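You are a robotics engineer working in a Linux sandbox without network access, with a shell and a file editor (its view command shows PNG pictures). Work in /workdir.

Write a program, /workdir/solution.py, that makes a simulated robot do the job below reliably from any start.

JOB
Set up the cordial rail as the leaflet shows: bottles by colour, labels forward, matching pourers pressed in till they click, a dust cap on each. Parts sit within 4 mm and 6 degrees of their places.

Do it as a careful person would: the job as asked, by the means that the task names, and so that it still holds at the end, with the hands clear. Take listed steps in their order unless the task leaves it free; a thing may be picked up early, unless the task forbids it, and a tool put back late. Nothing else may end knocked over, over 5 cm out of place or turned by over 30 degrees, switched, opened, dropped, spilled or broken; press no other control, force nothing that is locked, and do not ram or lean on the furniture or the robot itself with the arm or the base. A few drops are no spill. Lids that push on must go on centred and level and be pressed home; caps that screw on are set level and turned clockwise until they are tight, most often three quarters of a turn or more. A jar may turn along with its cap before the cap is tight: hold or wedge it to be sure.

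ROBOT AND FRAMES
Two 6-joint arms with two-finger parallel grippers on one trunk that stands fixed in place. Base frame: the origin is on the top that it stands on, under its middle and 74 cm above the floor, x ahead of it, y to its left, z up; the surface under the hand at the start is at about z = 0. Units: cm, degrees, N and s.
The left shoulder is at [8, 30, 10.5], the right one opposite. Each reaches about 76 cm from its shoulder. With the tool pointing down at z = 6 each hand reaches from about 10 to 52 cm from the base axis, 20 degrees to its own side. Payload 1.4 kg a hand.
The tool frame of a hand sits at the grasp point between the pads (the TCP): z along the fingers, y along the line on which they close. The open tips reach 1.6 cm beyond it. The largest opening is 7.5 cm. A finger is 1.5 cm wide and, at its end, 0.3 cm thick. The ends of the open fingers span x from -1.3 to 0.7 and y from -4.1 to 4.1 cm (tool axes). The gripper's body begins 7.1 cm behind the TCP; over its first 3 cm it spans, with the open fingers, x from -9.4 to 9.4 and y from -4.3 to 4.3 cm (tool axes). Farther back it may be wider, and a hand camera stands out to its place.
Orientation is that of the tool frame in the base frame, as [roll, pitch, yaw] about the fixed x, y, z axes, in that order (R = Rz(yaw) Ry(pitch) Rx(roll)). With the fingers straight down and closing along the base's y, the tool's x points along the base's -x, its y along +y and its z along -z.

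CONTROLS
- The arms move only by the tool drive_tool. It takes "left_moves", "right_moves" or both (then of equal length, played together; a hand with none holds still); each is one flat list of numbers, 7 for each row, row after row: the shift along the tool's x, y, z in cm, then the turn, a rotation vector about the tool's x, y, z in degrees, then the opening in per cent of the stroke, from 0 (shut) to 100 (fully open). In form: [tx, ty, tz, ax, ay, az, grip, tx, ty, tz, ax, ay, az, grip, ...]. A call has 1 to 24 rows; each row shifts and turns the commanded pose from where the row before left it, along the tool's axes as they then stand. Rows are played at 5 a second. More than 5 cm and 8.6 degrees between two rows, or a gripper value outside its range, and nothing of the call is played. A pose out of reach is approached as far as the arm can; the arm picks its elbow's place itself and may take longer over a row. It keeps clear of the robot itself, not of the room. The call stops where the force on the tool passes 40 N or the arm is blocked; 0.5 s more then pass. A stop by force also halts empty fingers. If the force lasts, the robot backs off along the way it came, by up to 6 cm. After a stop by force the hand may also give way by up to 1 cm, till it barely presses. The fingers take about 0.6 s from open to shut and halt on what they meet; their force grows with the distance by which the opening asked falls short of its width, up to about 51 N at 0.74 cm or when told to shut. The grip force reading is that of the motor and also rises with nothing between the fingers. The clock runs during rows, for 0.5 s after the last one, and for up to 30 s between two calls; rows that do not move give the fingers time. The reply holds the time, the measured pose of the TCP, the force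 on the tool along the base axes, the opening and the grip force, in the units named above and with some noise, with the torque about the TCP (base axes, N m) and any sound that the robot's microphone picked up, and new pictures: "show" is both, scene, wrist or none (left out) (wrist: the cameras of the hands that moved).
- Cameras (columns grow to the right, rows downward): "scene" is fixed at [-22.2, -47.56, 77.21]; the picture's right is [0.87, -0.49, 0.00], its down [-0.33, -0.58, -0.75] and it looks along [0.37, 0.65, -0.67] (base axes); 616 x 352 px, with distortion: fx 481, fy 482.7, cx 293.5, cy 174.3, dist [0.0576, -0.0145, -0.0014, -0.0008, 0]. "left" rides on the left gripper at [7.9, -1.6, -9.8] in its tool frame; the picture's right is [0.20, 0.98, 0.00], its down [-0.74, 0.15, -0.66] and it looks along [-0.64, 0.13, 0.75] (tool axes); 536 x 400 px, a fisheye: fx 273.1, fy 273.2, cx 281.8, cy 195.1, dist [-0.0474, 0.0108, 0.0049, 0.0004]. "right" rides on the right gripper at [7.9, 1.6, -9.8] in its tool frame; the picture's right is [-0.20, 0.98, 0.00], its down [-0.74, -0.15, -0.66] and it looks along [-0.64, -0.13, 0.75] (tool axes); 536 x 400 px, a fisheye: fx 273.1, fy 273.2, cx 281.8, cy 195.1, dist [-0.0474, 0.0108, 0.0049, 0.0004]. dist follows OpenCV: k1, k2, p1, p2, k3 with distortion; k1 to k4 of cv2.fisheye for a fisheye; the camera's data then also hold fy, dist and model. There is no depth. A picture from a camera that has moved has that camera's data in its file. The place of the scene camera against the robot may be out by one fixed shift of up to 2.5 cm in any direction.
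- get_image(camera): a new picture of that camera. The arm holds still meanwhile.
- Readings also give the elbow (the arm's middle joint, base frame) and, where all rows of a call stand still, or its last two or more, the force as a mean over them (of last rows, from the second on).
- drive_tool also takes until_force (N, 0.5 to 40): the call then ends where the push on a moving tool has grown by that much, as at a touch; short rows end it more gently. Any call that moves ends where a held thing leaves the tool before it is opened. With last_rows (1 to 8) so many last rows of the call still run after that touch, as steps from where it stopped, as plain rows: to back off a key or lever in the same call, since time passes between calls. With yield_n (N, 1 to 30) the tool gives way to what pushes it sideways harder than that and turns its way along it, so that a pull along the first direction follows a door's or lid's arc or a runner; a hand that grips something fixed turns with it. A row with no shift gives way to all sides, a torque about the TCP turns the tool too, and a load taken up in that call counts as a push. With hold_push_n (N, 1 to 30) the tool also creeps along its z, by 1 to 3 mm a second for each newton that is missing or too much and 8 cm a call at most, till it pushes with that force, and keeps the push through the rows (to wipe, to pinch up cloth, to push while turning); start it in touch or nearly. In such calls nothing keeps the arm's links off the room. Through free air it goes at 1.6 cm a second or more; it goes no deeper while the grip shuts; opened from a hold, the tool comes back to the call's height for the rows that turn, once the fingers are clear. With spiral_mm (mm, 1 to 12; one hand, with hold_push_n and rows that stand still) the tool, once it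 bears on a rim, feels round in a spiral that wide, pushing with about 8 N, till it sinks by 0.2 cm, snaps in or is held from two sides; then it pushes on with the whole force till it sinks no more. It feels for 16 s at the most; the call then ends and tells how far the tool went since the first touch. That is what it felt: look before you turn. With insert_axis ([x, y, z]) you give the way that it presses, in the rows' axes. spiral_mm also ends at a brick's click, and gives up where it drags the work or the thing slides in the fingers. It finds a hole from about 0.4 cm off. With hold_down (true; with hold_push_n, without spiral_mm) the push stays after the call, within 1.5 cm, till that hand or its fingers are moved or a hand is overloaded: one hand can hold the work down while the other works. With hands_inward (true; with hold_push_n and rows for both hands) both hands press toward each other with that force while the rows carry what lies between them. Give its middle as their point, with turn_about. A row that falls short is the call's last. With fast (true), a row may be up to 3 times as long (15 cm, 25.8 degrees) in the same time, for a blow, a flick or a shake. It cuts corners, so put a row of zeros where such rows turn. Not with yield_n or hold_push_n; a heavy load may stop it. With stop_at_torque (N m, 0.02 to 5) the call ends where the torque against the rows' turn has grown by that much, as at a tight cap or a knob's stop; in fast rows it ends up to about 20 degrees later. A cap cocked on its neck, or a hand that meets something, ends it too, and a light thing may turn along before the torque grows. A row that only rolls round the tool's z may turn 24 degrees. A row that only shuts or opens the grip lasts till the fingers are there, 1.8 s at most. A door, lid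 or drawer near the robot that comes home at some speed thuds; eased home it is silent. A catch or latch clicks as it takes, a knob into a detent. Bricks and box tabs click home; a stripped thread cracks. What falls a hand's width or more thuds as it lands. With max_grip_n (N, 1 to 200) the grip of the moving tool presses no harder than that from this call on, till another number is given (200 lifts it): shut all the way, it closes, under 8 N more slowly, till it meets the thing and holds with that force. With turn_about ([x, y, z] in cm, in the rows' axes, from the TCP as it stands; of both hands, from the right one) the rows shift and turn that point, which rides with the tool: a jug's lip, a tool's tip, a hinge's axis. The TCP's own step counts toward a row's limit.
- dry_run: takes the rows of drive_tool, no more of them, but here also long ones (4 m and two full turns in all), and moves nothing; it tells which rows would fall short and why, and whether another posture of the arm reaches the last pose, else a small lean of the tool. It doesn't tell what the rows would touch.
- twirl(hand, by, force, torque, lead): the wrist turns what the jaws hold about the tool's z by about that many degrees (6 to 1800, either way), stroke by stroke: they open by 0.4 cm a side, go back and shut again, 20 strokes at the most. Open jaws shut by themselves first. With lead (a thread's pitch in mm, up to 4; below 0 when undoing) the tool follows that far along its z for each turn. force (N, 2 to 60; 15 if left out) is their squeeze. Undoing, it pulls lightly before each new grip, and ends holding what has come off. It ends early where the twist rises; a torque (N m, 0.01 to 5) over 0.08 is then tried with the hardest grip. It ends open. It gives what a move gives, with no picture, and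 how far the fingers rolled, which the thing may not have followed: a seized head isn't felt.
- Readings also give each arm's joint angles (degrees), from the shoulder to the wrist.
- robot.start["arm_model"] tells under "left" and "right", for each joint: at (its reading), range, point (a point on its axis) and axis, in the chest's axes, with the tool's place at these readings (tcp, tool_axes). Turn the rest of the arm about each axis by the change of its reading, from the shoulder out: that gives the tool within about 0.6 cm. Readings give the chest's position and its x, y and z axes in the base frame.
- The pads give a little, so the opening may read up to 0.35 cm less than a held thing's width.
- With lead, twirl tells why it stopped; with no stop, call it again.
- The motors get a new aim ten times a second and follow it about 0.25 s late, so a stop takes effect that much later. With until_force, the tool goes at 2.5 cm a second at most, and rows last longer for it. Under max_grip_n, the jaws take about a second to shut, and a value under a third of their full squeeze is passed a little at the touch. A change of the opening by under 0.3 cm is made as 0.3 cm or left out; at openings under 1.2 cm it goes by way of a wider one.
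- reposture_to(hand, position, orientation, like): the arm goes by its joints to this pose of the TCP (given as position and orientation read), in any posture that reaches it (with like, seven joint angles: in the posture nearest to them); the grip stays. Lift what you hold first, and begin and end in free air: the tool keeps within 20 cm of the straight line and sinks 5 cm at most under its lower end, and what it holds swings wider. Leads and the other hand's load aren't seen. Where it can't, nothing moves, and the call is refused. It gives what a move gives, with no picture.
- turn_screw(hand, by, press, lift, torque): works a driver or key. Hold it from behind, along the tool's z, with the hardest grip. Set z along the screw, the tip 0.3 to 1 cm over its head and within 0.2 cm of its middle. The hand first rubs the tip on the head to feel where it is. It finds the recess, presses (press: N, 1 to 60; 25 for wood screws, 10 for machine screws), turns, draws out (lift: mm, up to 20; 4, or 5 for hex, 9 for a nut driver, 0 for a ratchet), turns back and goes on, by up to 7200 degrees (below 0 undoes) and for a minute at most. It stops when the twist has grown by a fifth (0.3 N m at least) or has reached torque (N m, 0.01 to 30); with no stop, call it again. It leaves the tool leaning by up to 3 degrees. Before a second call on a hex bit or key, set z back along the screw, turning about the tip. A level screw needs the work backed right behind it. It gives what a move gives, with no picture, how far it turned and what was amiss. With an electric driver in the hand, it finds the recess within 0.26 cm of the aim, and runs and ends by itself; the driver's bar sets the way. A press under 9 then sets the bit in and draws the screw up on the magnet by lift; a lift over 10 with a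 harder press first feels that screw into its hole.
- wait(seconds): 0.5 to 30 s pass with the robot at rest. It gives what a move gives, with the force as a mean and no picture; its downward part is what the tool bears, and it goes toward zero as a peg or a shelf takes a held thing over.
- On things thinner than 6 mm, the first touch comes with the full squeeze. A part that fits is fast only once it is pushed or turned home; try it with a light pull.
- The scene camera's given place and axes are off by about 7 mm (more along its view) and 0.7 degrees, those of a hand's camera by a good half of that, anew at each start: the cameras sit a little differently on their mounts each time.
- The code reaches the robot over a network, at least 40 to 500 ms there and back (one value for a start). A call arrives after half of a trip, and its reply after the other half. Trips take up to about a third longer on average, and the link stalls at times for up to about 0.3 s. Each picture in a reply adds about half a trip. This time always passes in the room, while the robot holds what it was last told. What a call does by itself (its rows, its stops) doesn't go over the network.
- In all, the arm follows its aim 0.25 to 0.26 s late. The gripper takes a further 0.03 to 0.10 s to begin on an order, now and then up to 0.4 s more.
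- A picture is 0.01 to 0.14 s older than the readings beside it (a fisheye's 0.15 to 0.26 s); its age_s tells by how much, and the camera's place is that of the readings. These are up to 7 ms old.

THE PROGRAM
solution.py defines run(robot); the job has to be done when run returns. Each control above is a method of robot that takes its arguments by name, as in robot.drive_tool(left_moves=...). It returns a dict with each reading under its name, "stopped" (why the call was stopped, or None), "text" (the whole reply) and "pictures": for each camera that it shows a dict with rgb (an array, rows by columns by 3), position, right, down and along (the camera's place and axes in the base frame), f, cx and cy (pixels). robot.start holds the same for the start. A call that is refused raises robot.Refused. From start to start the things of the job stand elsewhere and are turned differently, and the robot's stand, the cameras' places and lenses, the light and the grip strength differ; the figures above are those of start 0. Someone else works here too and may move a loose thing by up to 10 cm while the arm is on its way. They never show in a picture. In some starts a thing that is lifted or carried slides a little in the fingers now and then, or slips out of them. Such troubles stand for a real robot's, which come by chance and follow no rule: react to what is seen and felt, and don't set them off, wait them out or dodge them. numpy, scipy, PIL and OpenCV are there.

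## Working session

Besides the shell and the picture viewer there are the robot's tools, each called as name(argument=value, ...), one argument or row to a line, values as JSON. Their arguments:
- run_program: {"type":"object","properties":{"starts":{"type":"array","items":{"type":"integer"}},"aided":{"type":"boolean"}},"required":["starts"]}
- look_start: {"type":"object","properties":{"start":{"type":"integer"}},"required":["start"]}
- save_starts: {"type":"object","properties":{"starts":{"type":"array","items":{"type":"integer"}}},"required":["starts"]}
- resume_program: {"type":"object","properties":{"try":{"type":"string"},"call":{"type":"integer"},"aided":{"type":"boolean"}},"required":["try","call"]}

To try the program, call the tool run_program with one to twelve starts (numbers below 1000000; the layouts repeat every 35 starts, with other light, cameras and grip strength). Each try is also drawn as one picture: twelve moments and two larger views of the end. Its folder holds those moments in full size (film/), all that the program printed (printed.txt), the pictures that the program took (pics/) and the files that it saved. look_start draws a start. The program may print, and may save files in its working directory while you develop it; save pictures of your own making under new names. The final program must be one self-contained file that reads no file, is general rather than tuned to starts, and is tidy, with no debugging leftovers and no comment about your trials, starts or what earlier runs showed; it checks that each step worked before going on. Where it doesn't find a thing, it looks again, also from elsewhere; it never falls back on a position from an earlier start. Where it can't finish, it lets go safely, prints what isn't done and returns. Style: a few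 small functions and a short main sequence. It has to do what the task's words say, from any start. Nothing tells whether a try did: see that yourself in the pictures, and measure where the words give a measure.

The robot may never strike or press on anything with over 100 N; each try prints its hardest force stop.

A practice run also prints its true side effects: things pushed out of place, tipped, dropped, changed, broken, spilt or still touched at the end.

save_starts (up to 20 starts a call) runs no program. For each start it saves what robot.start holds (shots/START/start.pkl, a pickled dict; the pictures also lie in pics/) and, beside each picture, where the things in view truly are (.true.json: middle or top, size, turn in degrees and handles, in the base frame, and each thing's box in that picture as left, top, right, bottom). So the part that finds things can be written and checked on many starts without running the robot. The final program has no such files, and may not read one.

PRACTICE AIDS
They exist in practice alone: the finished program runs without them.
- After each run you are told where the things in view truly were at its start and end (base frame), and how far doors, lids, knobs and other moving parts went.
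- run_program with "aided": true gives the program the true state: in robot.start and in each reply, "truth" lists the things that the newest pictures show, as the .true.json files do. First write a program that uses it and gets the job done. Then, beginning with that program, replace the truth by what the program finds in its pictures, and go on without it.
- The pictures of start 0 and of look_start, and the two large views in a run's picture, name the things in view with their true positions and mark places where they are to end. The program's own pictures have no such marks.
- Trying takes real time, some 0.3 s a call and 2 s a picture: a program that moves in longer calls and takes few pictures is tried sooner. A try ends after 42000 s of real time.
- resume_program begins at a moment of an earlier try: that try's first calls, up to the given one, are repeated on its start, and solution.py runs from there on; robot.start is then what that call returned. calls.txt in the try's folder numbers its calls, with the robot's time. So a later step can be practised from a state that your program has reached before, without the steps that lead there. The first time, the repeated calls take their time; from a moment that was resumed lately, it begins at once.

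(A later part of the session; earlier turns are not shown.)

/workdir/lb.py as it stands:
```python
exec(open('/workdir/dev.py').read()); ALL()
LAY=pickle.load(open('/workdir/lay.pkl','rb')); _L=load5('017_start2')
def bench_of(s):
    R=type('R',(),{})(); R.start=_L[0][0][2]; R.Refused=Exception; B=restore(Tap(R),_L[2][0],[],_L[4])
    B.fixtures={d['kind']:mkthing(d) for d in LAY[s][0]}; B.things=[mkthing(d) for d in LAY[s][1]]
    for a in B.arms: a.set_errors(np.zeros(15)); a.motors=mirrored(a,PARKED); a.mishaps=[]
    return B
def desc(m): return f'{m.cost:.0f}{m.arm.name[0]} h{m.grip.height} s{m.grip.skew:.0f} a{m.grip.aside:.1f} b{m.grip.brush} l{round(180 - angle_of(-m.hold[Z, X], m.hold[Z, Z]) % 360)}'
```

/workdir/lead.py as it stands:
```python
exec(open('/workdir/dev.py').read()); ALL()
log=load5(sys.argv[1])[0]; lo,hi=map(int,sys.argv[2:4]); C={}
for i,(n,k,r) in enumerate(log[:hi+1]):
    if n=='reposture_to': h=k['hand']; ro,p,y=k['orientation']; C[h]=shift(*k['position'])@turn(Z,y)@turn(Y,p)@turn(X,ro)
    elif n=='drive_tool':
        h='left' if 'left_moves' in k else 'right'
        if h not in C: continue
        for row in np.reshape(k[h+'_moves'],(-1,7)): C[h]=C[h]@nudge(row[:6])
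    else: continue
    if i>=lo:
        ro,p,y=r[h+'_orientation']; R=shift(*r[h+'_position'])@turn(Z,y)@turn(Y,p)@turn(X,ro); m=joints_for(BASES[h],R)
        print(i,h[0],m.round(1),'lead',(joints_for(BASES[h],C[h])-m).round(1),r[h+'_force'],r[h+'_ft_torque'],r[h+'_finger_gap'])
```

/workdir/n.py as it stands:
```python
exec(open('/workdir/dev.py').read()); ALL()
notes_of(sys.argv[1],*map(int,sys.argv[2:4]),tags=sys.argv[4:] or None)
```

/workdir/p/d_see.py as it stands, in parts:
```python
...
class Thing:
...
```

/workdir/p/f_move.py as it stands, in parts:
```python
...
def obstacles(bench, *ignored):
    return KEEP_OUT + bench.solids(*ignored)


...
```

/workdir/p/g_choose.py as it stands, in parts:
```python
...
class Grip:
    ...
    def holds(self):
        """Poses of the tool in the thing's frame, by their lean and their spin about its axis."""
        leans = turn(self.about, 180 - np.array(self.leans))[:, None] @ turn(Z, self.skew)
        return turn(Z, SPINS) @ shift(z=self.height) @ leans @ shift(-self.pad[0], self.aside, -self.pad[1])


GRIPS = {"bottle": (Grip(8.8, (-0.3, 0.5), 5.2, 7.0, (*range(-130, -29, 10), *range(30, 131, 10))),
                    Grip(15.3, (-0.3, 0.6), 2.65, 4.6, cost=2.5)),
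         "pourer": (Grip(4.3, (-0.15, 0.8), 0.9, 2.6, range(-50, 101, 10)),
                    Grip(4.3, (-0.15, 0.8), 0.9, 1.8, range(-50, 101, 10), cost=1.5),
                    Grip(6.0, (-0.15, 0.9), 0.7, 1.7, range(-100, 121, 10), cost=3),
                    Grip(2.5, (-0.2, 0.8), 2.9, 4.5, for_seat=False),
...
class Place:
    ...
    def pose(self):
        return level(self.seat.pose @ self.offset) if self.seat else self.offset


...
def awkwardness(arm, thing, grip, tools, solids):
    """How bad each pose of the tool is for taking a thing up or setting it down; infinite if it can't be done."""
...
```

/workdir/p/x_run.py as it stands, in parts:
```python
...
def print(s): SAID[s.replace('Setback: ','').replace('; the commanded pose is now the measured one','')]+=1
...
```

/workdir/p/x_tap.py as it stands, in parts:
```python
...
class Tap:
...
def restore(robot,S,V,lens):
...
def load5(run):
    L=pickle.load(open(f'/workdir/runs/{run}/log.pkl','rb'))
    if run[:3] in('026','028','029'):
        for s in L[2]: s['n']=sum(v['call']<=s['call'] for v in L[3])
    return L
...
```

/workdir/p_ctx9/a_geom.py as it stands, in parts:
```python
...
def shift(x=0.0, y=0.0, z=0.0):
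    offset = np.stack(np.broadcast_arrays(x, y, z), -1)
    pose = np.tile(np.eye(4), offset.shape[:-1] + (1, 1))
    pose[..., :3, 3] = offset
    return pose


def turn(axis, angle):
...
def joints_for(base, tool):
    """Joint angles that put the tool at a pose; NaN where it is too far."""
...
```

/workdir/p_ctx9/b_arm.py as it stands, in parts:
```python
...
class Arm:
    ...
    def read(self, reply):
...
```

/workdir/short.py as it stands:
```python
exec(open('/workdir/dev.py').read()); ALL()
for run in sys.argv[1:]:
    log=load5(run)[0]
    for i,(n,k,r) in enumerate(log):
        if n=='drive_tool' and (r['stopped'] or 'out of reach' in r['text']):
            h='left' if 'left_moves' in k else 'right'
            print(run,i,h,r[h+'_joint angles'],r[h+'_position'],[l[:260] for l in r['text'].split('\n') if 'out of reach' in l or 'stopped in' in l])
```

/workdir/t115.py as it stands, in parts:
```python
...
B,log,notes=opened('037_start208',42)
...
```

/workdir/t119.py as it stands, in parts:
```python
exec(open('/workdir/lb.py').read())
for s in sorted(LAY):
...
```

run_program(
  starts=[348,383,328,329,330,331,332,333,334],
  aided=true,
)

```text
start 348: the program ran to its end; ended at 5452 s after 2881 calls; force stops 0; side effects: none; picture: runs/039_start348/film.png
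truly, at the start (base frame, cm): cherry cordial bottle middle [17.7, 5.2, 8.3], turned 23.0 degrees; black dust cap middle [5.6, -49.3, 3.4], turned -79.0 degrees; lemon cordial bottle middle [-13.2, -8.0, 8.3], turned -153.0 degrees; black dust cap middle [0.7, -68.6, 2.6], turned -34.0 degrees; mint cordial bottle middle [-3.8, 9.8, 8.3], turned -60.0 degrees; black dust cap middle [-0.3, -49.4, 3.4], turned -73.0 degrees; violet cordial bottle middle [20.9, -4.7, 8.3], turned -156.0 degrees; black dust cap middle [4.0, -55.7, 3.4], turned -2.0 degrees; red pourer middle [11.5, -48.2, 4.8], turned -79.0 degrees; yellow pourer middle [24.4, -49.1, 1.5], turned -180.0 degrees; green pourer middle [12.6, -54.1, 4.8], turned -79.0 degrees; purple pourer middle [18.3, -67.5, 1.5], turned -61.0 degrees; leaflet middle [42.5, -16.1, 13.3], turned -91.0 degrees; pourer holder middle [9.6, -51.6, 1.5], turned -79.0 degrees
truly, at the end (base frame, cm): cherry cordial bottle middle [16.0, -12.6, 8.8], turned -90.0 degrees; black dust cap middle [35.7, 14.9, 0.9], turned -95.0 degrees; lemon cordial bottle middle [16.0, -20.6, 8.8], turned -90.0 degrees; black dust cap middle [15.9, -12.6, 20.8], turned -70.0 degrees; mint cordial bottle middle [16.2, -29.0, 8.8], turned -86.0 degrees; black dust cap middle [16.0, -20.6, 20.8], turned 45.0 degrees; violet cordial bottle middle [16.2, -37.5, 8.8], turned -89.0 degrees; black dust cap middle [22.4, 1.8, 0.9], turned 72.0 degrees; red pourer middle [16.0, -12.6, 18.8], turned -11.0 degrees; yellow pourer middle [16.0, -20.6, 18.8], turned 115.0 degrees; green pourer middle [16.2, -29.0, 18.8], turned -81.0 degrees; purple pourer middle [16.2, -37.5, 18.8], turned 109.0 degrees
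the purple bottle cannot be looked at x2 | the left hand is held up | the cap cannot be set down as it is held x9 | stopped in row 21 (left hand): the held thing left the tool | the right arm finds no free way | the yellow bottle cannot be looked at | the green pourer cannot be set down as it is held | stopped in row 9 (left hand): the held thing left the tool | the left arm fell short x2 | Not done: the cap of the green cordial, the cap of the purple cordial

start 383: the program ran to its end; ended at 5771 s after 2891 calls; force stops 0; side effects: none; picture: runs/039_start383/film.png
truly, at the start (base frame, cm): cherry cordial bottle middle [17.7, 5.2, 8.3], turned 23.0 degrees; black dust cap middle [5.6, -49.3, 3.4], turned -79.0 degrees; lemon cordial bottle middle [-13.2, -8.0, 8.3], turned -153.0 degrees; black dust cap middle [0.7, -68.6, 2.6], turned -34.0 degrees; mint cordial bottle middle [-3.8, 9.8, 8.3], turned -60.0 degrees; black dust cap middle [-0.3, -49.4, 3.4], turned -73.0 degrees; violet cordial bottle middle [20.9, -4.7, 8.3], turned -156.0 degrees; black dust cap middle [4.0, -55.7, 3.4], turned -2.0 degrees; red pourer middle [11.5, -48.2, 4.8], turned -79.0 degrees; yellow pourer middle [24.4, -49.1, 1.5], turned -180.0 degrees; green pourer middle [12.6, -54.1, 4.8], turned -79.0 degrees; leaflet middle [42.5, -16.1, 13.3], turned -91.0 degrees; pourer holder middle [9.6, -51.6, 1.5], turned -79.0 degrees
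truly, at the end (base frame, cm): cherry cordial bottle middle [16.1, -12.6, 8.8], turned -91.0 degrees; black dust cap middle [15.9, -21.0, 20.8], turned -170.0 degrees; lemon cordial bottle middle [15.9, -21.0, 8.8], turned -90.0 degrees; black dust cap middle [23.7, -0.3, 0.9], turned -62.0 degrees; mint cordial bottle middle [16.1, -29.0, 8.8], turned -90.0 degrees; black dust cap middle [16.1, -12.5, 20.8], turned -104.0 degrees; violet cordial bottle middle [15.9, -37.4, 8.8], turned -88.0 degrees; black dust cap middle [15.9, -37.4, 20.8], turned 41.0 degrees; red pourer middle [16.1, -12.6, 18.8], turned 3.0 degrees; yellow pourer middle [15.9, -21.0, 18.8], turned 53.0 degrees; green pourer middle [16.1, -29.0, 18.8], turned -155.0 degrees; purple pourer middle [15.9, -37.4, 18.8], turned 66.0 degrees
the purple bottle cannot be looked at | stopped in row 10 (left hand): the held thing left the tool x2 | the right arm finds no free way x2 | the left hand is held up | the cap has slipped out | the cap is not where it was | the left arm fell short x4 | the cap cannot be set down as it is held x9 | While freeing the hands: stopped in row 12 (left hand): the held thing left the tool | Not done: the cap of the green cordial

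start 328: the program ran to its end; ended at 2959 s after 1503 calls; force stops 0; side effects: none; picture: runs/039_start328/film.png
truly, at the start (base frame, cm): cherry cordial bottle middle [34.3, 33.5, 8.3], turned -87.0 degrees; black dust cap middle [29.8, -30.4, 3.4], turned -156.0 degrees; lemon cordial bottle middle [24.1, 10.3, 8.3], turned 83.0 degrees; black dust cap middle [30.5, -39.0, 3.4], turned -90.0 degrees; mint cordial bottle middle [18.6, 36.2, 8.3], turned -46.0 degrees; black dust cap middle [25.1, -16.6, 2.6], turned -11.0 degrees; violet cordial bottle middle [38.7, 18.4, 8.3], turned -133.0 degrees; black dust cap middle [25.5, -39.0, 3.4], turned -90.0 degrees; red pourer middle [36.1, -27.7, 1.5], turned -79.0 degrees; yellow pourer middle [44.7, -27.9, 1.5], turned -52.0 degrees; green pourer middle [36.5, -39.0, 4.8], turned -90.0 degrees; purple pourer middle [49.9, -33.6, 1.5], turned 132.0 degrees; pourer holder middle [34.0, -36.0, 1.5], turned -90.0 degrees; leaflet middle [59.6, 6.6, 13.3], turned -92.0 degrees
truly, at the end (base frame, cm): cherry cordial bottle middle [36.2, 7.5, 8.8], turned -90.0 degrees; black dust cap middle [36.1, -9.3, 20.8], turned -119.0 degrees; lemon cordial bottle middle [35.8, -0.9, 8.8], turned -89.0 degrees; black dust cap middle [36.1, 7.5, 20.8], turned -1.0 degrees; mint cordial bottle middle [36.1, -9.2, 8.8], turned -89.0 degrees; black dust cap middle [36.2, -17.7, 20.8], turned 0.0 degrees; violet cordial bottle middle [36.2, -17.7, 8.8], turned -90.0 degrees; black dust cap middle [35.7, -1.0, 20.9], turned -39.0 degrees; red pourer middle [36.2, 7.5, 18.8], turned -11.0 degrees; yellow pourer middle [35.8, -0.9, 18.8], turned -155.0 degrees; green pourer middle [36.1, -9.2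, 18.8], turned -51.0 degrees; purple pourer middle [36.2, -17.7, 18.8], turned 178.0 degrees
a pose is out of reach | The rail is set up.

start 329: the program ran to its end; ended at 3415 s after 1705 calls; force stops 0; side effects: none; picture: runs/039_start329/film.png
truly, at the start (base frame, cm): cherry cordial bottle middle [77.1, 36.1, 8.3], turned 110.0 degrees; black dust cap middle [26.9, -3.0, 0.9], turned 141.0 degrees; lemon cordial bottle middle [57.3, 40.3, 8.3], turned -102.0 degrees; black dust cap middle [19.9, -13.1, 3.4], turned -125.0 degrees; mint cordial bottle middle [69.9, 44.3, 8.3], turned -35.0 degrees; black dust cap middle [29.1, 14.1, 2.6], turned 81.0 degrees; violet cordial bottle middle [73.6, 25.7, 8.3], turned 74.0 degrees; black dust cap middle [16.2, -12.1, 3.4], turned -108.0 degrees; red pourer middle [30.6, -6.4, 1.5], turned 121.0 degrees; yellow pourer middle [32.8, -14.8, 4.8], turned -125.0 degrees; green pourer middle [17.9, -19.1, 1.5], turned 93.0 degrees; purple pourer middle [33.4, -23.8, 1.5], turned 39.0 degrees; pourer holder middle [24.5, -12.6, 1.5], turned -125.0 degrees; leaflet middle [61.1, -3.3, 13.3], turned -127.0 degrees
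truly, at the end (base frame, cm): cherry cordial bottle middle [52.3, 22.4, 8.8], turned -135.0 degrees; black dust cap middle [34.3, 4.7, 20.8], turned -26.0 degrees; lemon cordial bottle middle [46.1, 16.5, 8.8], turned -134.0 degrees; black dust cap middle [40.0, 10.3, 20.9], turned -100.0 degrees; mint cordial bottle middle [40.1, 10.2, 8.8], turned -135.0 degrees; black dust cap middle [52.1, 22.4, 20.9], turned 130.0 degrees; violet cordial bottle middle [34.3, 4.7, 8.8], turned -136.0 degrees; black dust cap middle [46.0, 16.5, 20.8], turned -112.0 degrees; red pourer middle [52.3, 22.4, 18.8], turned -90.0 degrees; yellow pourer middle [46.1, 16.5, 18.8], turned -59.0 degrees; green pourer middle [40.1, 10.2, 18.8], turned 166.0 degrees; purple pourer middle [34.3, 4.7, 18.8], turned -140.0 degrees
the purple pourer cannot be set down as it is held | The rail is set up.

start 330: the program ran to its end; ended at 3226 s after 1672 calls; force stops 1, the hardest at 40 N; side effects: none; picture: runs/039_start330/film.png
truly, at the start (base frame, cm): cherry cordial bottle middle [70.6, 45.0, 8.3], turned -16.0 degrees; black dust cap middle [20.8, 7.0, 2.6], turned -37.0 degrees; lemon cordial bottle middle [47.6, 32.2, 8.3], turned 92.0 degrees; black dust cap middle [13.6, -9.4, 3.4], turned -153.0 degrees; mint cordial bottle middle [52.8, 42.1, 8.3], turned 97.0 degrees; black dust cap middle [26.0, 9.3, 2.6], turned -139.0 degrees; violet cordial bottle middle [61.4, 17.1, 8.3], turned 109.0 degrees; black dust cap middle [16.2, -6.2, 3.4], turned 155.0 degrees; red pourer middle [31.0, -1.6, 1.5], turned 120.0 degrees; yellow pourer middle [29.1, -18.8, 1.5], turned -138.0 degrees; green pourer middle [16.4, -14.8, 4.8], turned -153.0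 degrees; purple pourer middle [18.9, -19.7, 4.8], turned -153.0 degrees; pourer holder middle [17.9, -11.2, 1.5], turned -153.0 degrees; leaflet middle [64.9, -3.8, 13.3], turned -134.0 degrees
truly, at the end (base frame, cm): cherry cordial bottle middle [52.0, 22.4, 8.8], turned -134.0 degrees; black dust cap middle [46.0, 16.3, 20.9], turned -6.0 degrees; lemon cordial bottle middle [46.2, 16.3, 8.8], turned -134.0 degrees; black dust cap middle [40.3, 10.6, 20.8], turned -83.0 degrees; mint cordial bottle middle [40.3, 10.6, 8.8], turned -135.0 degrees; black dust cap middle [52.1, 22.4, 20.8], turned -75.0 degrees; violet cordial bottle middle [34.5, 4.5, 8.8], turned -134.0 degrees; black dust cap middle [34.4, 4.6, 20.8], turned -23.0 degrees; red pourer middle [52.0, 22.4, 18.8], turned -115.0 degrees; yellow pourer middle [46.2, 16.3, 18.8], turned -92.0 degrees; green pourer middle [40.3, 10.6, 18.8], turned -115.0 degrees; purple pourer middle [34.5, 4.5, 18.8], turned -115.0 degrees
stopped in row 10 (left hand): the held thing left the tool | stopped in row 8 (left hand): the held thing left the tool | stopped in row 1 (left hand): the force on the tool passed its limit at 40 N (the readings are from after the stop) | stopped in row 6 (left hand): the held thing left the tool | The rail is set up.

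start 331: the program ran to its end; ended at 2654 s after 1426 calls; force stops 0; side effects: none; picture: runs/039_start331/film.png
truly, at the start (base frame, cm): cherry cordial bottle middle [56.1, 33.7, 8.3], turned -135.0 degrees; black dust cap middle [17.1, 10.4, 2.6], turned 97.0 degrees; lemon cordial bottle middle [45.9, 31.6, 8.3], turned 171.0 degrees; mint cordial bottle middle [45.3, 55.3, 8.3], turned 48.0 degrees; black dust cap middle [19.3, 7.0, 0.9], turned 133.0 degrees; violet cordial bottle middle [67.1, 26.3, 8.3], turned 69.0 degrees; black dust cap middle [12.5, -20.3, 2.6], turned 148.0 degrees; red pourer middle [28.7, -3.1, 1.5], turned -95.0 degrees; yellow pourer middle [32.7, -14.9, 1.5], turned 12.0 degrees; green pourer middle [17.5, -9.2, 4.8], turned -136.0 degrees; purple pourer middle [20.5, -20.1, 1.5], turned 149.0 degrees; pourer holder middle [17.9, -5.3, 1.5], turned -136.0 degrees; leaflet middle [68.9, 2.8, 13.3], turned -134.0 degrees
truly, at the end (base frame, cm): cherry cordial bottle middle [52.2, 22.2, 8.8], turned -136.0 degrees; black dust cap middle [45.9, 16.5, 20.8], turned 70.0 degrees; lemon cordial bottle middle [46.0, 16.5, 8.8], turned -134.0 degrees; black dust cap middle [52.1, 22.3, 20.8], turned 120.0 degrees; mint cordial bottle middle [40.2, 10.3, 8.8], turned -134.0 degrees; black dust cap middle [40.2, 10.3, 20.8], turned -2.0 degrees; violet cordial bottle middle [34.3, 4.7, 8.8], turned -135.0 degrees; black dust cap middle [34.2, 4.8, 20.8], turned 88.0 degrees; red pourer middle [52.2, 22.2, 18.8], turned 169.0 degrees; yellow pourer middle [46.0, 16.5, 18.8], turned -59.0 degrees; green pourer middle [40.2, 10.3, 18.8], turned -110.0 degrees; purple pourer middle [34.3, 4.7, 18.8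], turned -107.0 degrees
The rail is set up.

start 332: the program ran to its end; ended at 3230 s after 1455 calls; force stops 0; side effects: none; picture: runs/039_start332/film.png
truly, at the start (base frame, cm): cherry cordial bottle middle [51.3, 41.7, 8.3], turned -90.0 degrees; black dust cap middle [27.8, -14.9, 2.6], turned -74.0 degrees; lemon cordial bottle middle [41.1, 20.5, 8.3], turned 9.0 degrees; black dust cap middle [31.4, -43.5, 3.4], turned -92.0 degrees; mint cordial bottle middle [28.2, 36.2, 8.3], turned -172.0 degrees; black dust cap middle [26.7, -28.2, 2.6], turned -171.0 degrees; violet cordial bottle middle [51.1, 32.5, 8.3], turned 172.0 degrees; black dust cap middle [26.4, -43.2, 3.4], turned -92.0 degrees; red pourer middle [40.3, -31.2, 1.5], turned -122.0 degrees; yellow pourer middle [49.4, -29.5, 1.5], turned 156.0 degrees; green pourer middle [37.4, -43.7, 4.8], turned -92.0 degrees; purple pourer middle [51.4, -36.8, 1.5], turned -94.0 degrees; pourer holder middle [35.1, -40.6, 1.5], turned -92.0 degrees; leaflet middle [62.2, 3.3, 13.3], turned -93.0 degrees
truly, at the end (base frame, cm): cherry cordial bottle middle [36.0, 7.8, 8.8], turned -90.0 degrees; black dust cap middle [35.9, -17.5, 20.8], turned -13.0 degrees; lemon cordial bottle middle [36.0, -0.6, 8.8], turned -90.0 degrees; black dust cap middle [36.0, 7.8, 20.8], turned 1.0 degrees; mint cordial bottle middle [36.1, -9.4, 8.8], turned -89.0 degrees; black dust cap middle [36.0, -0.6, 20.8], turned -145.0 degrees; violet cordial bottle middle [36.0, -17.5, 8.8], turned -90.0 degrees; black dust cap middle [36.0, -9.4, 20.8], turned 38.0 degrees; red pourer middle [36.0, 7.8, 18.8], turned -150.0 degrees; yellow pourer middle [36.0, -0.6, 18.8], turned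 109.0 degrees; green pourer middle [36.1, -9.4, 18.8], turned -58.0 degrees; purple pourer middle [36.0, -17.5, 18.8], turned -163.0 degrees
The rail is set up.

start 333: the program ran to its end; ended at 2992 s after 1474 calls; force stops 0; side effects: none; picture: runs/039_start333/film.png
truly, at the start (base frame, cm): cherry cordial bottle middle [40.2, 39.9, 8.3], turned -6.0 degrees; black dust cap middle [20.0, -24.5, 2.6], turned -93.0 degrees; lemon cordial bottle middle [15.5, 15.4, 8.3], turned -34.0 degrees; black dust cap middle [29.0, -34.2, 3.4], turned 26.0 degrees; mint cordial bottle middle [30.4, 19.8, 8.3], turned 24.0 degrees; black dust cap middle [16.2, -16.1, 2.6], turned 4.0 degrees; violet cordial bottle middle [45.0, 22.2, 8.3], turned 156.0 degrees; black dust cap middle [26.4, -38.3, 3.4], turned -94.0 degrees; red pourer middle [37.8, -33.0, 4.8], turned -94.0 degrees; yellow pourer middle [43.3, -33.3, 4.8], turned -94.0 degrees; green pourer middle [37.4, -38.9, 4.8], turned -94.0 degrees; purple pourer middle [39.1, -48.4, 1.5], turned -154.0 degrees; pourer holder middle [35.1, -35.8, 1.5], turned -94.0 degrees; leaflet middle [62.9, -3.1, 13.3], turned -89.0 degrees
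truly, at the end (base frame, cm): cherry cordial bottle middle [35.9, 7.7, 8.8], turned -91.0 degrees; lemon cordial bottle middle [35.9, -0.9, 8.8], turned -89.0 degrees; black dust cap middle [35.7, -17.6, 20.9], turned 49.0 degrees; mint cordial bottle middle [36.1, -9.3, 8.8], turned -89.0 degrees; black dust cap middle [36.1, -9.3, 20.8], turned 31.0 degrees; violet cordial bottle middle [35.8, -17.5, 8.8], turned -89.0 degrees; black dust cap middle [35.9, -0.9, 20.8], turned 16.0 degrees; yellow pourer middle [35.9, -0.9, 18.8], turned -18.0 degrees; green pourer middle [36.1, -9.3, 18.8], turned -21.0 degrees; purple pourer middle [35.8, -17.5, 18.8], turned -166.0 degrees
The rail is set up.

start 334: the program ran to its end; ended at 3733 s after 1632 calls; force stops 0; side effects: none; picture: runs/039_start334/film.png
truly, at the start (base frame, cm): cherry cordial bottle middle [35.8, 47.9, 8.3], turned -87.0 degrees; black dust cap middle [17.7, 14.3, 2.6], turned 48.0 degrees; lemon cordial bottle middle [13.9, 44.6, 8.3], turned 120.0 degrees; black dust cap middle [18.5, -18.0, 3.4], turned -90.0 degrees; mint cordial bottle middle [12.1, 61.2, 8.3], turned -5.0 degrees; black dust cap middle [14.0, -10.4, 3.4], turned 7.0 degrees; violet cordial bottle middle [35.7, 28.3, 8.3], turned 123.0 degrees; black dust cap middle [13.5, -18.0, 3.4], turned -90.0 degrees; red pourer middle [24.1, 1.1, 2.0], turned 39.0 degrees; yellow pourer middle [31.4, 3.1, 1.5], turned 107.0 degrees; green pourer middle [24.5, -17.9, 4.8], turned -90.0 degrees; purple pourer middle [35.0, -17.7, 1.5], turned -111.0 degrees; leaflet middle [53.0, 27.4, 13.3], turned -86.0 degrees; pourer holder middle [22.0, -14.9, 1.5], turned -90.0 degrees
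truly, at the end (base frame, cm): cherry cordial bottle middle [26.0, 32.7, 8.8], turned -90.0 degrees; black dust cap middle [25.8, 16.1, 20.8], turned 37.0 degrees; lemon cordial bottle middle [26.2, 24.4, 8.8], turned -88.0 degrees; black dust cap middle [26.1, 24.3, 20.8], turned -42.0 degrees; mint cordial bottle middle [25.8, 16.0, 8.8], turned -91.0 degrees; black dust cap middle [25.9, 32.7, 20.8], turned 86.0 degrees; violet cordial bottle middle [26.2, 7.3, 8.8], turned -90.0 degrees; black dust cap middle [26.1, 7.3, 20.8], turned -27.0 degrees; red pourer middle [26.0, 32.7, 18.8], turned -111.0 degrees; yellow pourer middle [26.2, 24.4, 18.8], turned -140.0 degrees; green pourer middle [25.8, 16.0, 18.8], turned -50.0 degrees; purple pourer middle [26.2, 7.3, 18.8], turned -104.0 degrees
The rail is set up.
```

```bash
cd /workdir; export OMP_NUM_THREADS=1; python3 short.py 039_start330 | cut -c1-200; python3 n.py 039_start330 0 99999 > tmp/n.txt; c=$(grep "passed its limit" tmp/n.txt | cut -d' ' -f1); awk -v c=$c '$1>=c-30 && $1<=c+30' tmp/n.txt | grep -v " lag " | cut -c1-170; python3 lead.py 039_start330 $((c-9)) $((c+1)) | cut -c1-170
```

```text
039_start330 101 left [-7.9, 57.1, 0.0, 32.8, 29.2, 116.4, 12.6] [70.9, 45.57, 16.04] ['stopped in row 10 (left hand): the held thing left the tool; the commanded pose is now the measured one']
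039_start330 152 left [-5.9, 16.2, 0.0, 85.0, 52.4, 74.3, -30.8] [47.91, 31.98, 13.79] ['stopped in row 8 (left hand): the held thing left the tool; the commanded pose is now the measured one']
039_start330 338 left [-16.2, 7.3, 0.0, 106.9, 49.6, 125.0, 58.1] [37.22, 45.8, 9.23] ['stopped in row 1 (left hand): the force on the tool passed its limit at 40 N (the readings are from after the st
039_start330 1154 left [62.4, -7.7, 0.0, 117.8, 17.3, 75.3, -15.2] [21.75, -6.76, 16.13] ['stopped in row 6 (left hand): the held thing left the tool; the commanded pose is now the measured one']
311 refit purple bottle v81 0.77 0.5000417 | true [61.4, 17.1, 8.3] t0 y109 err [-0.16 -0.07 -0.2 ] tilt 0.0
314 refit purple bottle v82 0.79 0.24750558 | true [61.4, 17.1, 8.3] t0 y109 err [-0.1  -0.03 -0.16] tilt 0.0
318 gripped purple bottle 5.14
321 held purple bottle v83 [0.75] 5.14 | true [60.9, 17.3, 12.3] t1 y109 err [-0.03  0.09  0.05] tilt 1.2
325 held purple bottle v84 [0.69] 5.14 | true [37.0, 46.0, 12.4] t2 y-149 err [-0.18 -0.44 -0.12] tilt 1.8
336 held purple bottle v85 [0.68] 5.14 | true [37.2, 46.5, 8.4] t3 y-140 err [-0.1  -0.41 -0.08] tilt 1.0
336 down purple bottle [-0.06 -0.11  0.07] [ 0.32  0.94  0.77 -1.48  0.56 -0.95]
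338 setback  stopped in row 1 (left hand): the force on the tool passed its limit at 40 N (the readings are from after the stop); the commanded pose is now the measured o
341 state  6 bottle 785 119 238
345 examine purple bottle v86 1 | true [37.3, 46.0, 8.3] t0 y-140 err [-0.28 -0.14 -0.16] tilt 0.0
349 examine purple bottle v87 1 | true [37.3, 46.0, 8.3] t0 y-140 err [-0.16 -0.25 -0.18] tilt 0.0
349 move purple bottle 1.21 left h8.8/s0/a0.0/b0 40 True
359 refit purple bottle v91 0.79 0.5709637 | true [37.3, 46.0, 8.3] t0 y-140 err [-0.11 -0.06 -0.13] tilt 0.0
362 refit purple bottle v92 0.68 0.31489685 | true [37.3, 46.0, 8.3] t0 y-140 err [-0.15 -0.05 -0.13] tilt 0.0
366 gripped purple bottle 5.14
329 l [ 15.9   5.2 105.7  51.9 -34.5 -53.2] lead [-0.1 -0.1 -1.9 -0.7 -2.4 -0.9] [-1.3, -0.6, -4.7] [-0.04, -0.01, -0.02] 5.14
330 l [ 15.8   5.8 105.4  52.  -34.6 -55.2] lead [-0.2 -0.1 -2.1 -2.  -2.6 -0.7] [-2.4, -0.4, -4.6] [-0.06, 0.05, 0.01] 5.14
331 l [ 16.    6.5 105.3  51.8 -35.1 -56.5] lead [ 0.1 -0.1 -2.2 -2.1 -2.5 -0.8] [-3.0, 0.3, -6.2] [-0.06, 0.01, -0.03] 5.14
332 l [ 16.1   6.8 106.   51.1 -35.4 -57.4] lead [ 0.2  0.1 -0.2 -2.  -2.3 -0.4] [-0.8, -0.4, -3.1] [-0.07, 0.0, -0.03] 5.14
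333 l [ 16.2   7.2 106.1  50.8 -35.  -57.3] lead [ 0.2 -0.1  0.  -2.1 -0.7 -0.4] [-0.1, -1.6, -2.9] [0.05, 0.09, 0.03] 5.14
334 l [ 16.1   7.4 106.7  50.1 -35.  -57.4] lead [ 0.3 -0.1 -0.1 -2.1 -0.7 -0.8] [-0.9, -0.3, -2.4] [-0.03, 0.07, 0.01] 5.14
335 l [ 16.3   7.5 106.9  49.8 -35.1 -58.2] lead [ 0.3  0.1  0.1 -2.3 -0.7 -0.9] [-0.8, -0.9, -0.3] [-0.02, 0.1, 0.02] 5.14
337 l [ 16.3   7.5 106.9  49.8 -35.  -58.2] lead [ 0.1  0.   0.1 -0.  -0.1 -0. ] [-0.5, 0.9, 0.3] [0.1, 0.06, -0.02] 5.14
338 l [ 16.2   7.4 106.9  49.6 -35.1 -58.2] lead [ 0.2  0.2  0.1  0.2  0.1 -0. ] [-1.3, -0.2, 0.7] [0.03, -0.05, -0.01] 6.66
339 l [  9.2   4.2 104.3  61.  -36.7 -66.1] lead [-0.4 -1.2 -0.8  0.5 -1.1 -0.8] [0.5, 0.5, -2.3] [-0.03, -0.02, -0.03] 6.96
```

```bash
cd /workdir && export OMP_NUM_THREADS=1; for s in 348 383; do python3 n.py 039_start$s 0 99999 > tmp/n$s.txt; grep -E "move cap|cannot be set|press cap" -B0 tmp/n$s.txt | cut -c1-70 | tr '\n' ';' | sed 's/ setback  the cap cannot be set down as it is held/ X/g; s/ move cap//g; s/\/s0\/a0.0\/b0//g'; echo; grep -v " lag " tmp/n$s.txt | grep -B1 "cap cannot be set" | grep held.cap | cut -c1-140 | head -5; done
```

```text
432 0.41 right h3.7 20 False;--;478 0.65 right h3.7 20 False;--;522 1.14 right h3.7 20 False;--;576 0.74 right h3.7 20 False;--;625 0.38 right h3.7 30 False;--;671 0.40 left h3.7 20 False;--;729 0.34 right h3.7 30 False;--;770 0.35 right h3.7 30 False;--;817 38.52 right h4.2 -40 False;--;842 X;--;880 23.34 left h3.7 50 False;--;935 9.38 left h3.7 100 True;--;975 0.36 right h3.7 40 False;--;1699 setback  the green pourer cannot be set down as it is held;--;2001 4.97 left h3.7 50 True;--;2096 press cap -27 False [-0.3   0.01  0.7 ] [  0.04   8.83   6.49  14;--;2116 4.22 left h3.7 40 True;--;2218 press cap -27 False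 [-0.26 -0.01  0.14] [-0.02  7.98  6.48 13.72 ;--;2243 27.58 left h3.7 50 False;--;2284 11.33 left h4.2 70 True;--;2337 10.73 left h3.7 100 True;--;2355 X;--;2386 33.81 left h3.7 50 False;--;2439 11.15 left h4.2 70 True;--;2487 11.64 left h3.7 100 True;--;2499 X;--;2534 11.56 left h3.7 100 True;--;2549 X;--;2583 10.83 left h3.7 100 True;--;2605 X;--;2640 11.36 left h3.7 100 True;--;2661 X;--;2694 11.25 left h3.7 100 True;--;2708 X;--;2742 11.35 left h3.7 100 True;--;2756 X;--;2789 11.19 left h3.7 100 True;--;2811 X;
842 held cap v186 [0.92] 1.67 | true [20.8, 22.6, 8.2] t0 y129 err [-0.11 -0.13 -0.7 ] tilt 1.2
2355 held cap v510 [0.85] 1.53 | true [15.3, 10.0, 6.4] t90 y55 err [-0.09 -0.1   0.34] tilt 95.6
2499 held cap v539 [0.85] 1.55 | true [24.7, 21.9, 6.5] t90 y168 err [-0.07  0.07  0.23] tilt 94.9
2549 held cap v549 [0.85] 1.55 | true [21.6, 2.3, 6.4] t89 y129 err [-0.11 -0.17  0.29] tilt 94.4
2605 held cap v561 [0.87] 1.60 | true [17.7, 6.7, 6.4] t89 y-31 err [-0.15 -0.01  0.29] tilt 93.5
482 0.42 right h3.7 20 False;--;531 0.65 right h3.7 20 False;--;577 0.77 right h3.7 20 False;--;624 1.05 right h3.7 20 False;--;674 27.10 left h4.2 60 False;--;722 8.09 left h3.7 100 True;--;751 29.49 left h4.2 50 False;--;803 8.87 left h3.7 100 True;--;896 press cap -21 False [-0.2   0.13  0.18] [ 0.13 10.82  6.42 20.84  ;--;1989 21.29 right h3.7 50 False;--;2038 9.81 left h3.7 100 True;--;2062 X;--;2095 22.89 right h3.7 -50 False;--;2149 11.66 left h3.7 100 True;--;2193 9.89 left h3.7 100 True;--;2211 X;--;2245 10.40 left h3.7 100 True;--;2260 X;--;2292 10.23 left h3.7 100 True;--;2307 X;--;2341 12.65 left h3.7 100 True;--;2356 X;--;2390 10.38 left h3.7 100 True;--;2403 X;--;2436 11.04 left h3.7 100 True;--;2452 X;--;2487 10.18 left h3.7 100 True;--;2503 X;--;2537 10.95 left h3.7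 100 True;--;2551 X;--;2576 7.05 left h3.7 80 True;--;2676 press cap -27 False [ 0.18 -0.07 -0.02] [ 0.12  7.81  6.5  13.64 ;--;2703 7.81 left h3.7 60 True;--;2831 press cap -27 False [-0.08  0.04  0.13] [ -0.05   9.27   7.35  14;
2062 held cap v457 [0.87] 1.60 | true [16.7, 7.6, 6.3] t90 y-140 err [-0.1  -0.07  0.41] tilt 94.7
2211 held cap v491 [0.85] 1.55 | true [16.0, 7.8, 6.5] t90 y171 err [-0.02 -0.01  0.43] tilt 94.7
2260 held cap v501 [0.83] 1.50 | true [25.4, 17.5, 6.5] t89 y-138 err [-0.09 -0.07  0.27] tilt 95.3
2307 held cap v511 [0.85] 1.55 | true [18.1, 2.2, 6.4] t90 y-112 err [-0.03  0.02  0.32] tilt 95.2
2356 held cap v521 [0.86] 1.58 | true [26.6, 3.8, 6.3] t90 y-173 err [0.08 0.02 0.27] tilt 94.0
```

```bash
cd /workdir && export OMP_NUM_THREADS=1; grep -n -i -B2 -A1 "limit" runs/031_start113/calls.txt | cut -c1-260 | head; grep -i limit runs/031_start113/printed.txt; cat > t120.py <<'EOF'
exec(open('/workdir/lb.py').read())
log,notes,S,V,lens=load5('039_start383'); k=[i for i,s in enumerate(S) if s['call']<=2038][-1]
R=type('R',(),{})(); R.start=log[0][2]; R.Refused=Exception; B=restore(Tap(R),S[k],[],lens)
bot=[t for t in B.things if t.name=='green bottle'][0]; a=B.arms[0]
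t=Thing('cap',shift(*bot.pose[:3,3])@shift(z=17.7)); spins=np.arange(0,360,3)
for name,Sol in (('all',obstacles(B)),('no yellow/red',obstacles(B,*[u for u in B.things if u.colour in(0,1)]))):
  print(name)
  for l in range(40,121,5):
    g=replace(GRIPS['cap'][0],leans=(l,)); T=t.pose@turn(Z,spins)@g.holds()[0,0]
    out=[]
    for b in (0,.7):
        c=awkwardness(a,t,replace(g,brush=b),T,Sol); ok=np.isfinite(c); out.append(f'b{b} q4:{np.round(joints_for(a.base,T[ok])[:,4]).astype(int)[[0,-1]] if ok.any() else ""} n{ok.sum()} c{c.min():.0f}')
    print(' ',l,*out)
EOF
python3 t120.py
```

```text
Setback: stopped in row 3 (left hand): the force on the tool passed its limit at 40 N (the readings are from after the stop); the commanded pose is now the measured one
all
  40 b0 q4: n0 cinf b0.7 q4: n0 cinf
  45 b0 q4: n0 cinf b0.7 q4: n0 cinf
  50 b0 q4: n0 cinf b0.7 q4: n0 cinf
  55 b0 q4: n0 cinf b0.7 q4: n0 cinf
  60 b0 q4:[  3 -13] n6 c7 b0.7 q4:[  7 -13] n7 c7
  65 b0 q4:[ 34 -34] n12 c7 b0.7 q4:[ 34 -34] n15 c6
  70 b0 q4:[ 46 -46] n18 c6 b0.7 q4:[ 46 -46] n19 c4
  75 b0 q4:[ 55 -49] n8 c5 b0.7 q4:[ 55 -55] n23 c4
  80 b0 q4:[ 67 -47] n6 c6 b0.7 q4:[ 67 -51] n16 c3
  85 b0 q4:[ 75 -45] n5 c5 b0.7 q4:[ 75 -48] n10 c3
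  90 b0 q4:[73 63] n4 c6 b0.7 q4:[ 73 -45] n8 c4
  95 b0 q4:[73 63] n4 c6 b0.7 q4:[ 73 -41] n7 c3
  100 b0 q4:[71 65] n3 c5 b0.7 q4:[71 59] n5 c3
  105 b0 q4: n0 cinf b0.7 q4:[60 60] n1 c28
  110 b0 q4: n0 cinf b0.7 q4: n0 cinf
  115 b0 q4: n0 cinf b0.7 q4: n0 cinf
  120 b0 q4: n0 cinf b0.7 q4: n0 cinf
no yellow/red
  40 b0 q4: n0 cinf b0.7 q4: n0 cinf
  45 b0 q4: n0 cinf b0.7 q4: n0 cinf
  50 b0 q4: n0 cinf b0.7 q4: n0 cinf
  55 b0 q4: n0 cinf b0.7 q4: n0 cinf
  60 b0 q4:[ 13 -13] n9 c7 b0.7 q4:[ 13 -13] n9 c7
  65 b0 q4:[ 34 -34] n21 c6 b0.7 q4:[ 34 -34] n21 c5
  70 b0 q4:[ 46 -46] n27 c4 b0.7 q4:[ 46 -46] n27 c4
  75 b0 q4:[ 55 -49] n29 c4 b0.7 q4:[ 55 -55] n31 c3
  80 b0 q4:[ 67 -47] n31 c4 b0.7 q4:[ 67 -51] n32 c3
  85 b0 q4:[ 75 -45] n32 c3 b0.7 q4:[ 75 -48] n33 c3
  90 b0 q4:[ 73 -41] n30 c3 b0.7 q4:[ 73 -45] n31 c2
  95 b0 q4:[ 73 -33] n28 c2 b0.7 q4:[ 73 -41] n30 c2
  100 b0 q4:[ 71 -25] n26 c2 b0.7 q4:[ 71 -33] n28 c1
  105 b0 q4:[ 60 -13] n20 c2 b0.7 q4:[ 60 -25] n23 c2
  110 b0 q4:[35  4] n9 c7 b0.7 q4:[35 -4] n11 c6
  115 b0 q4: n0 cinf b0.7 q4: n0 cinf
  120 b0 q4: n0 cinf b0.7 q4: n0 cinf
```

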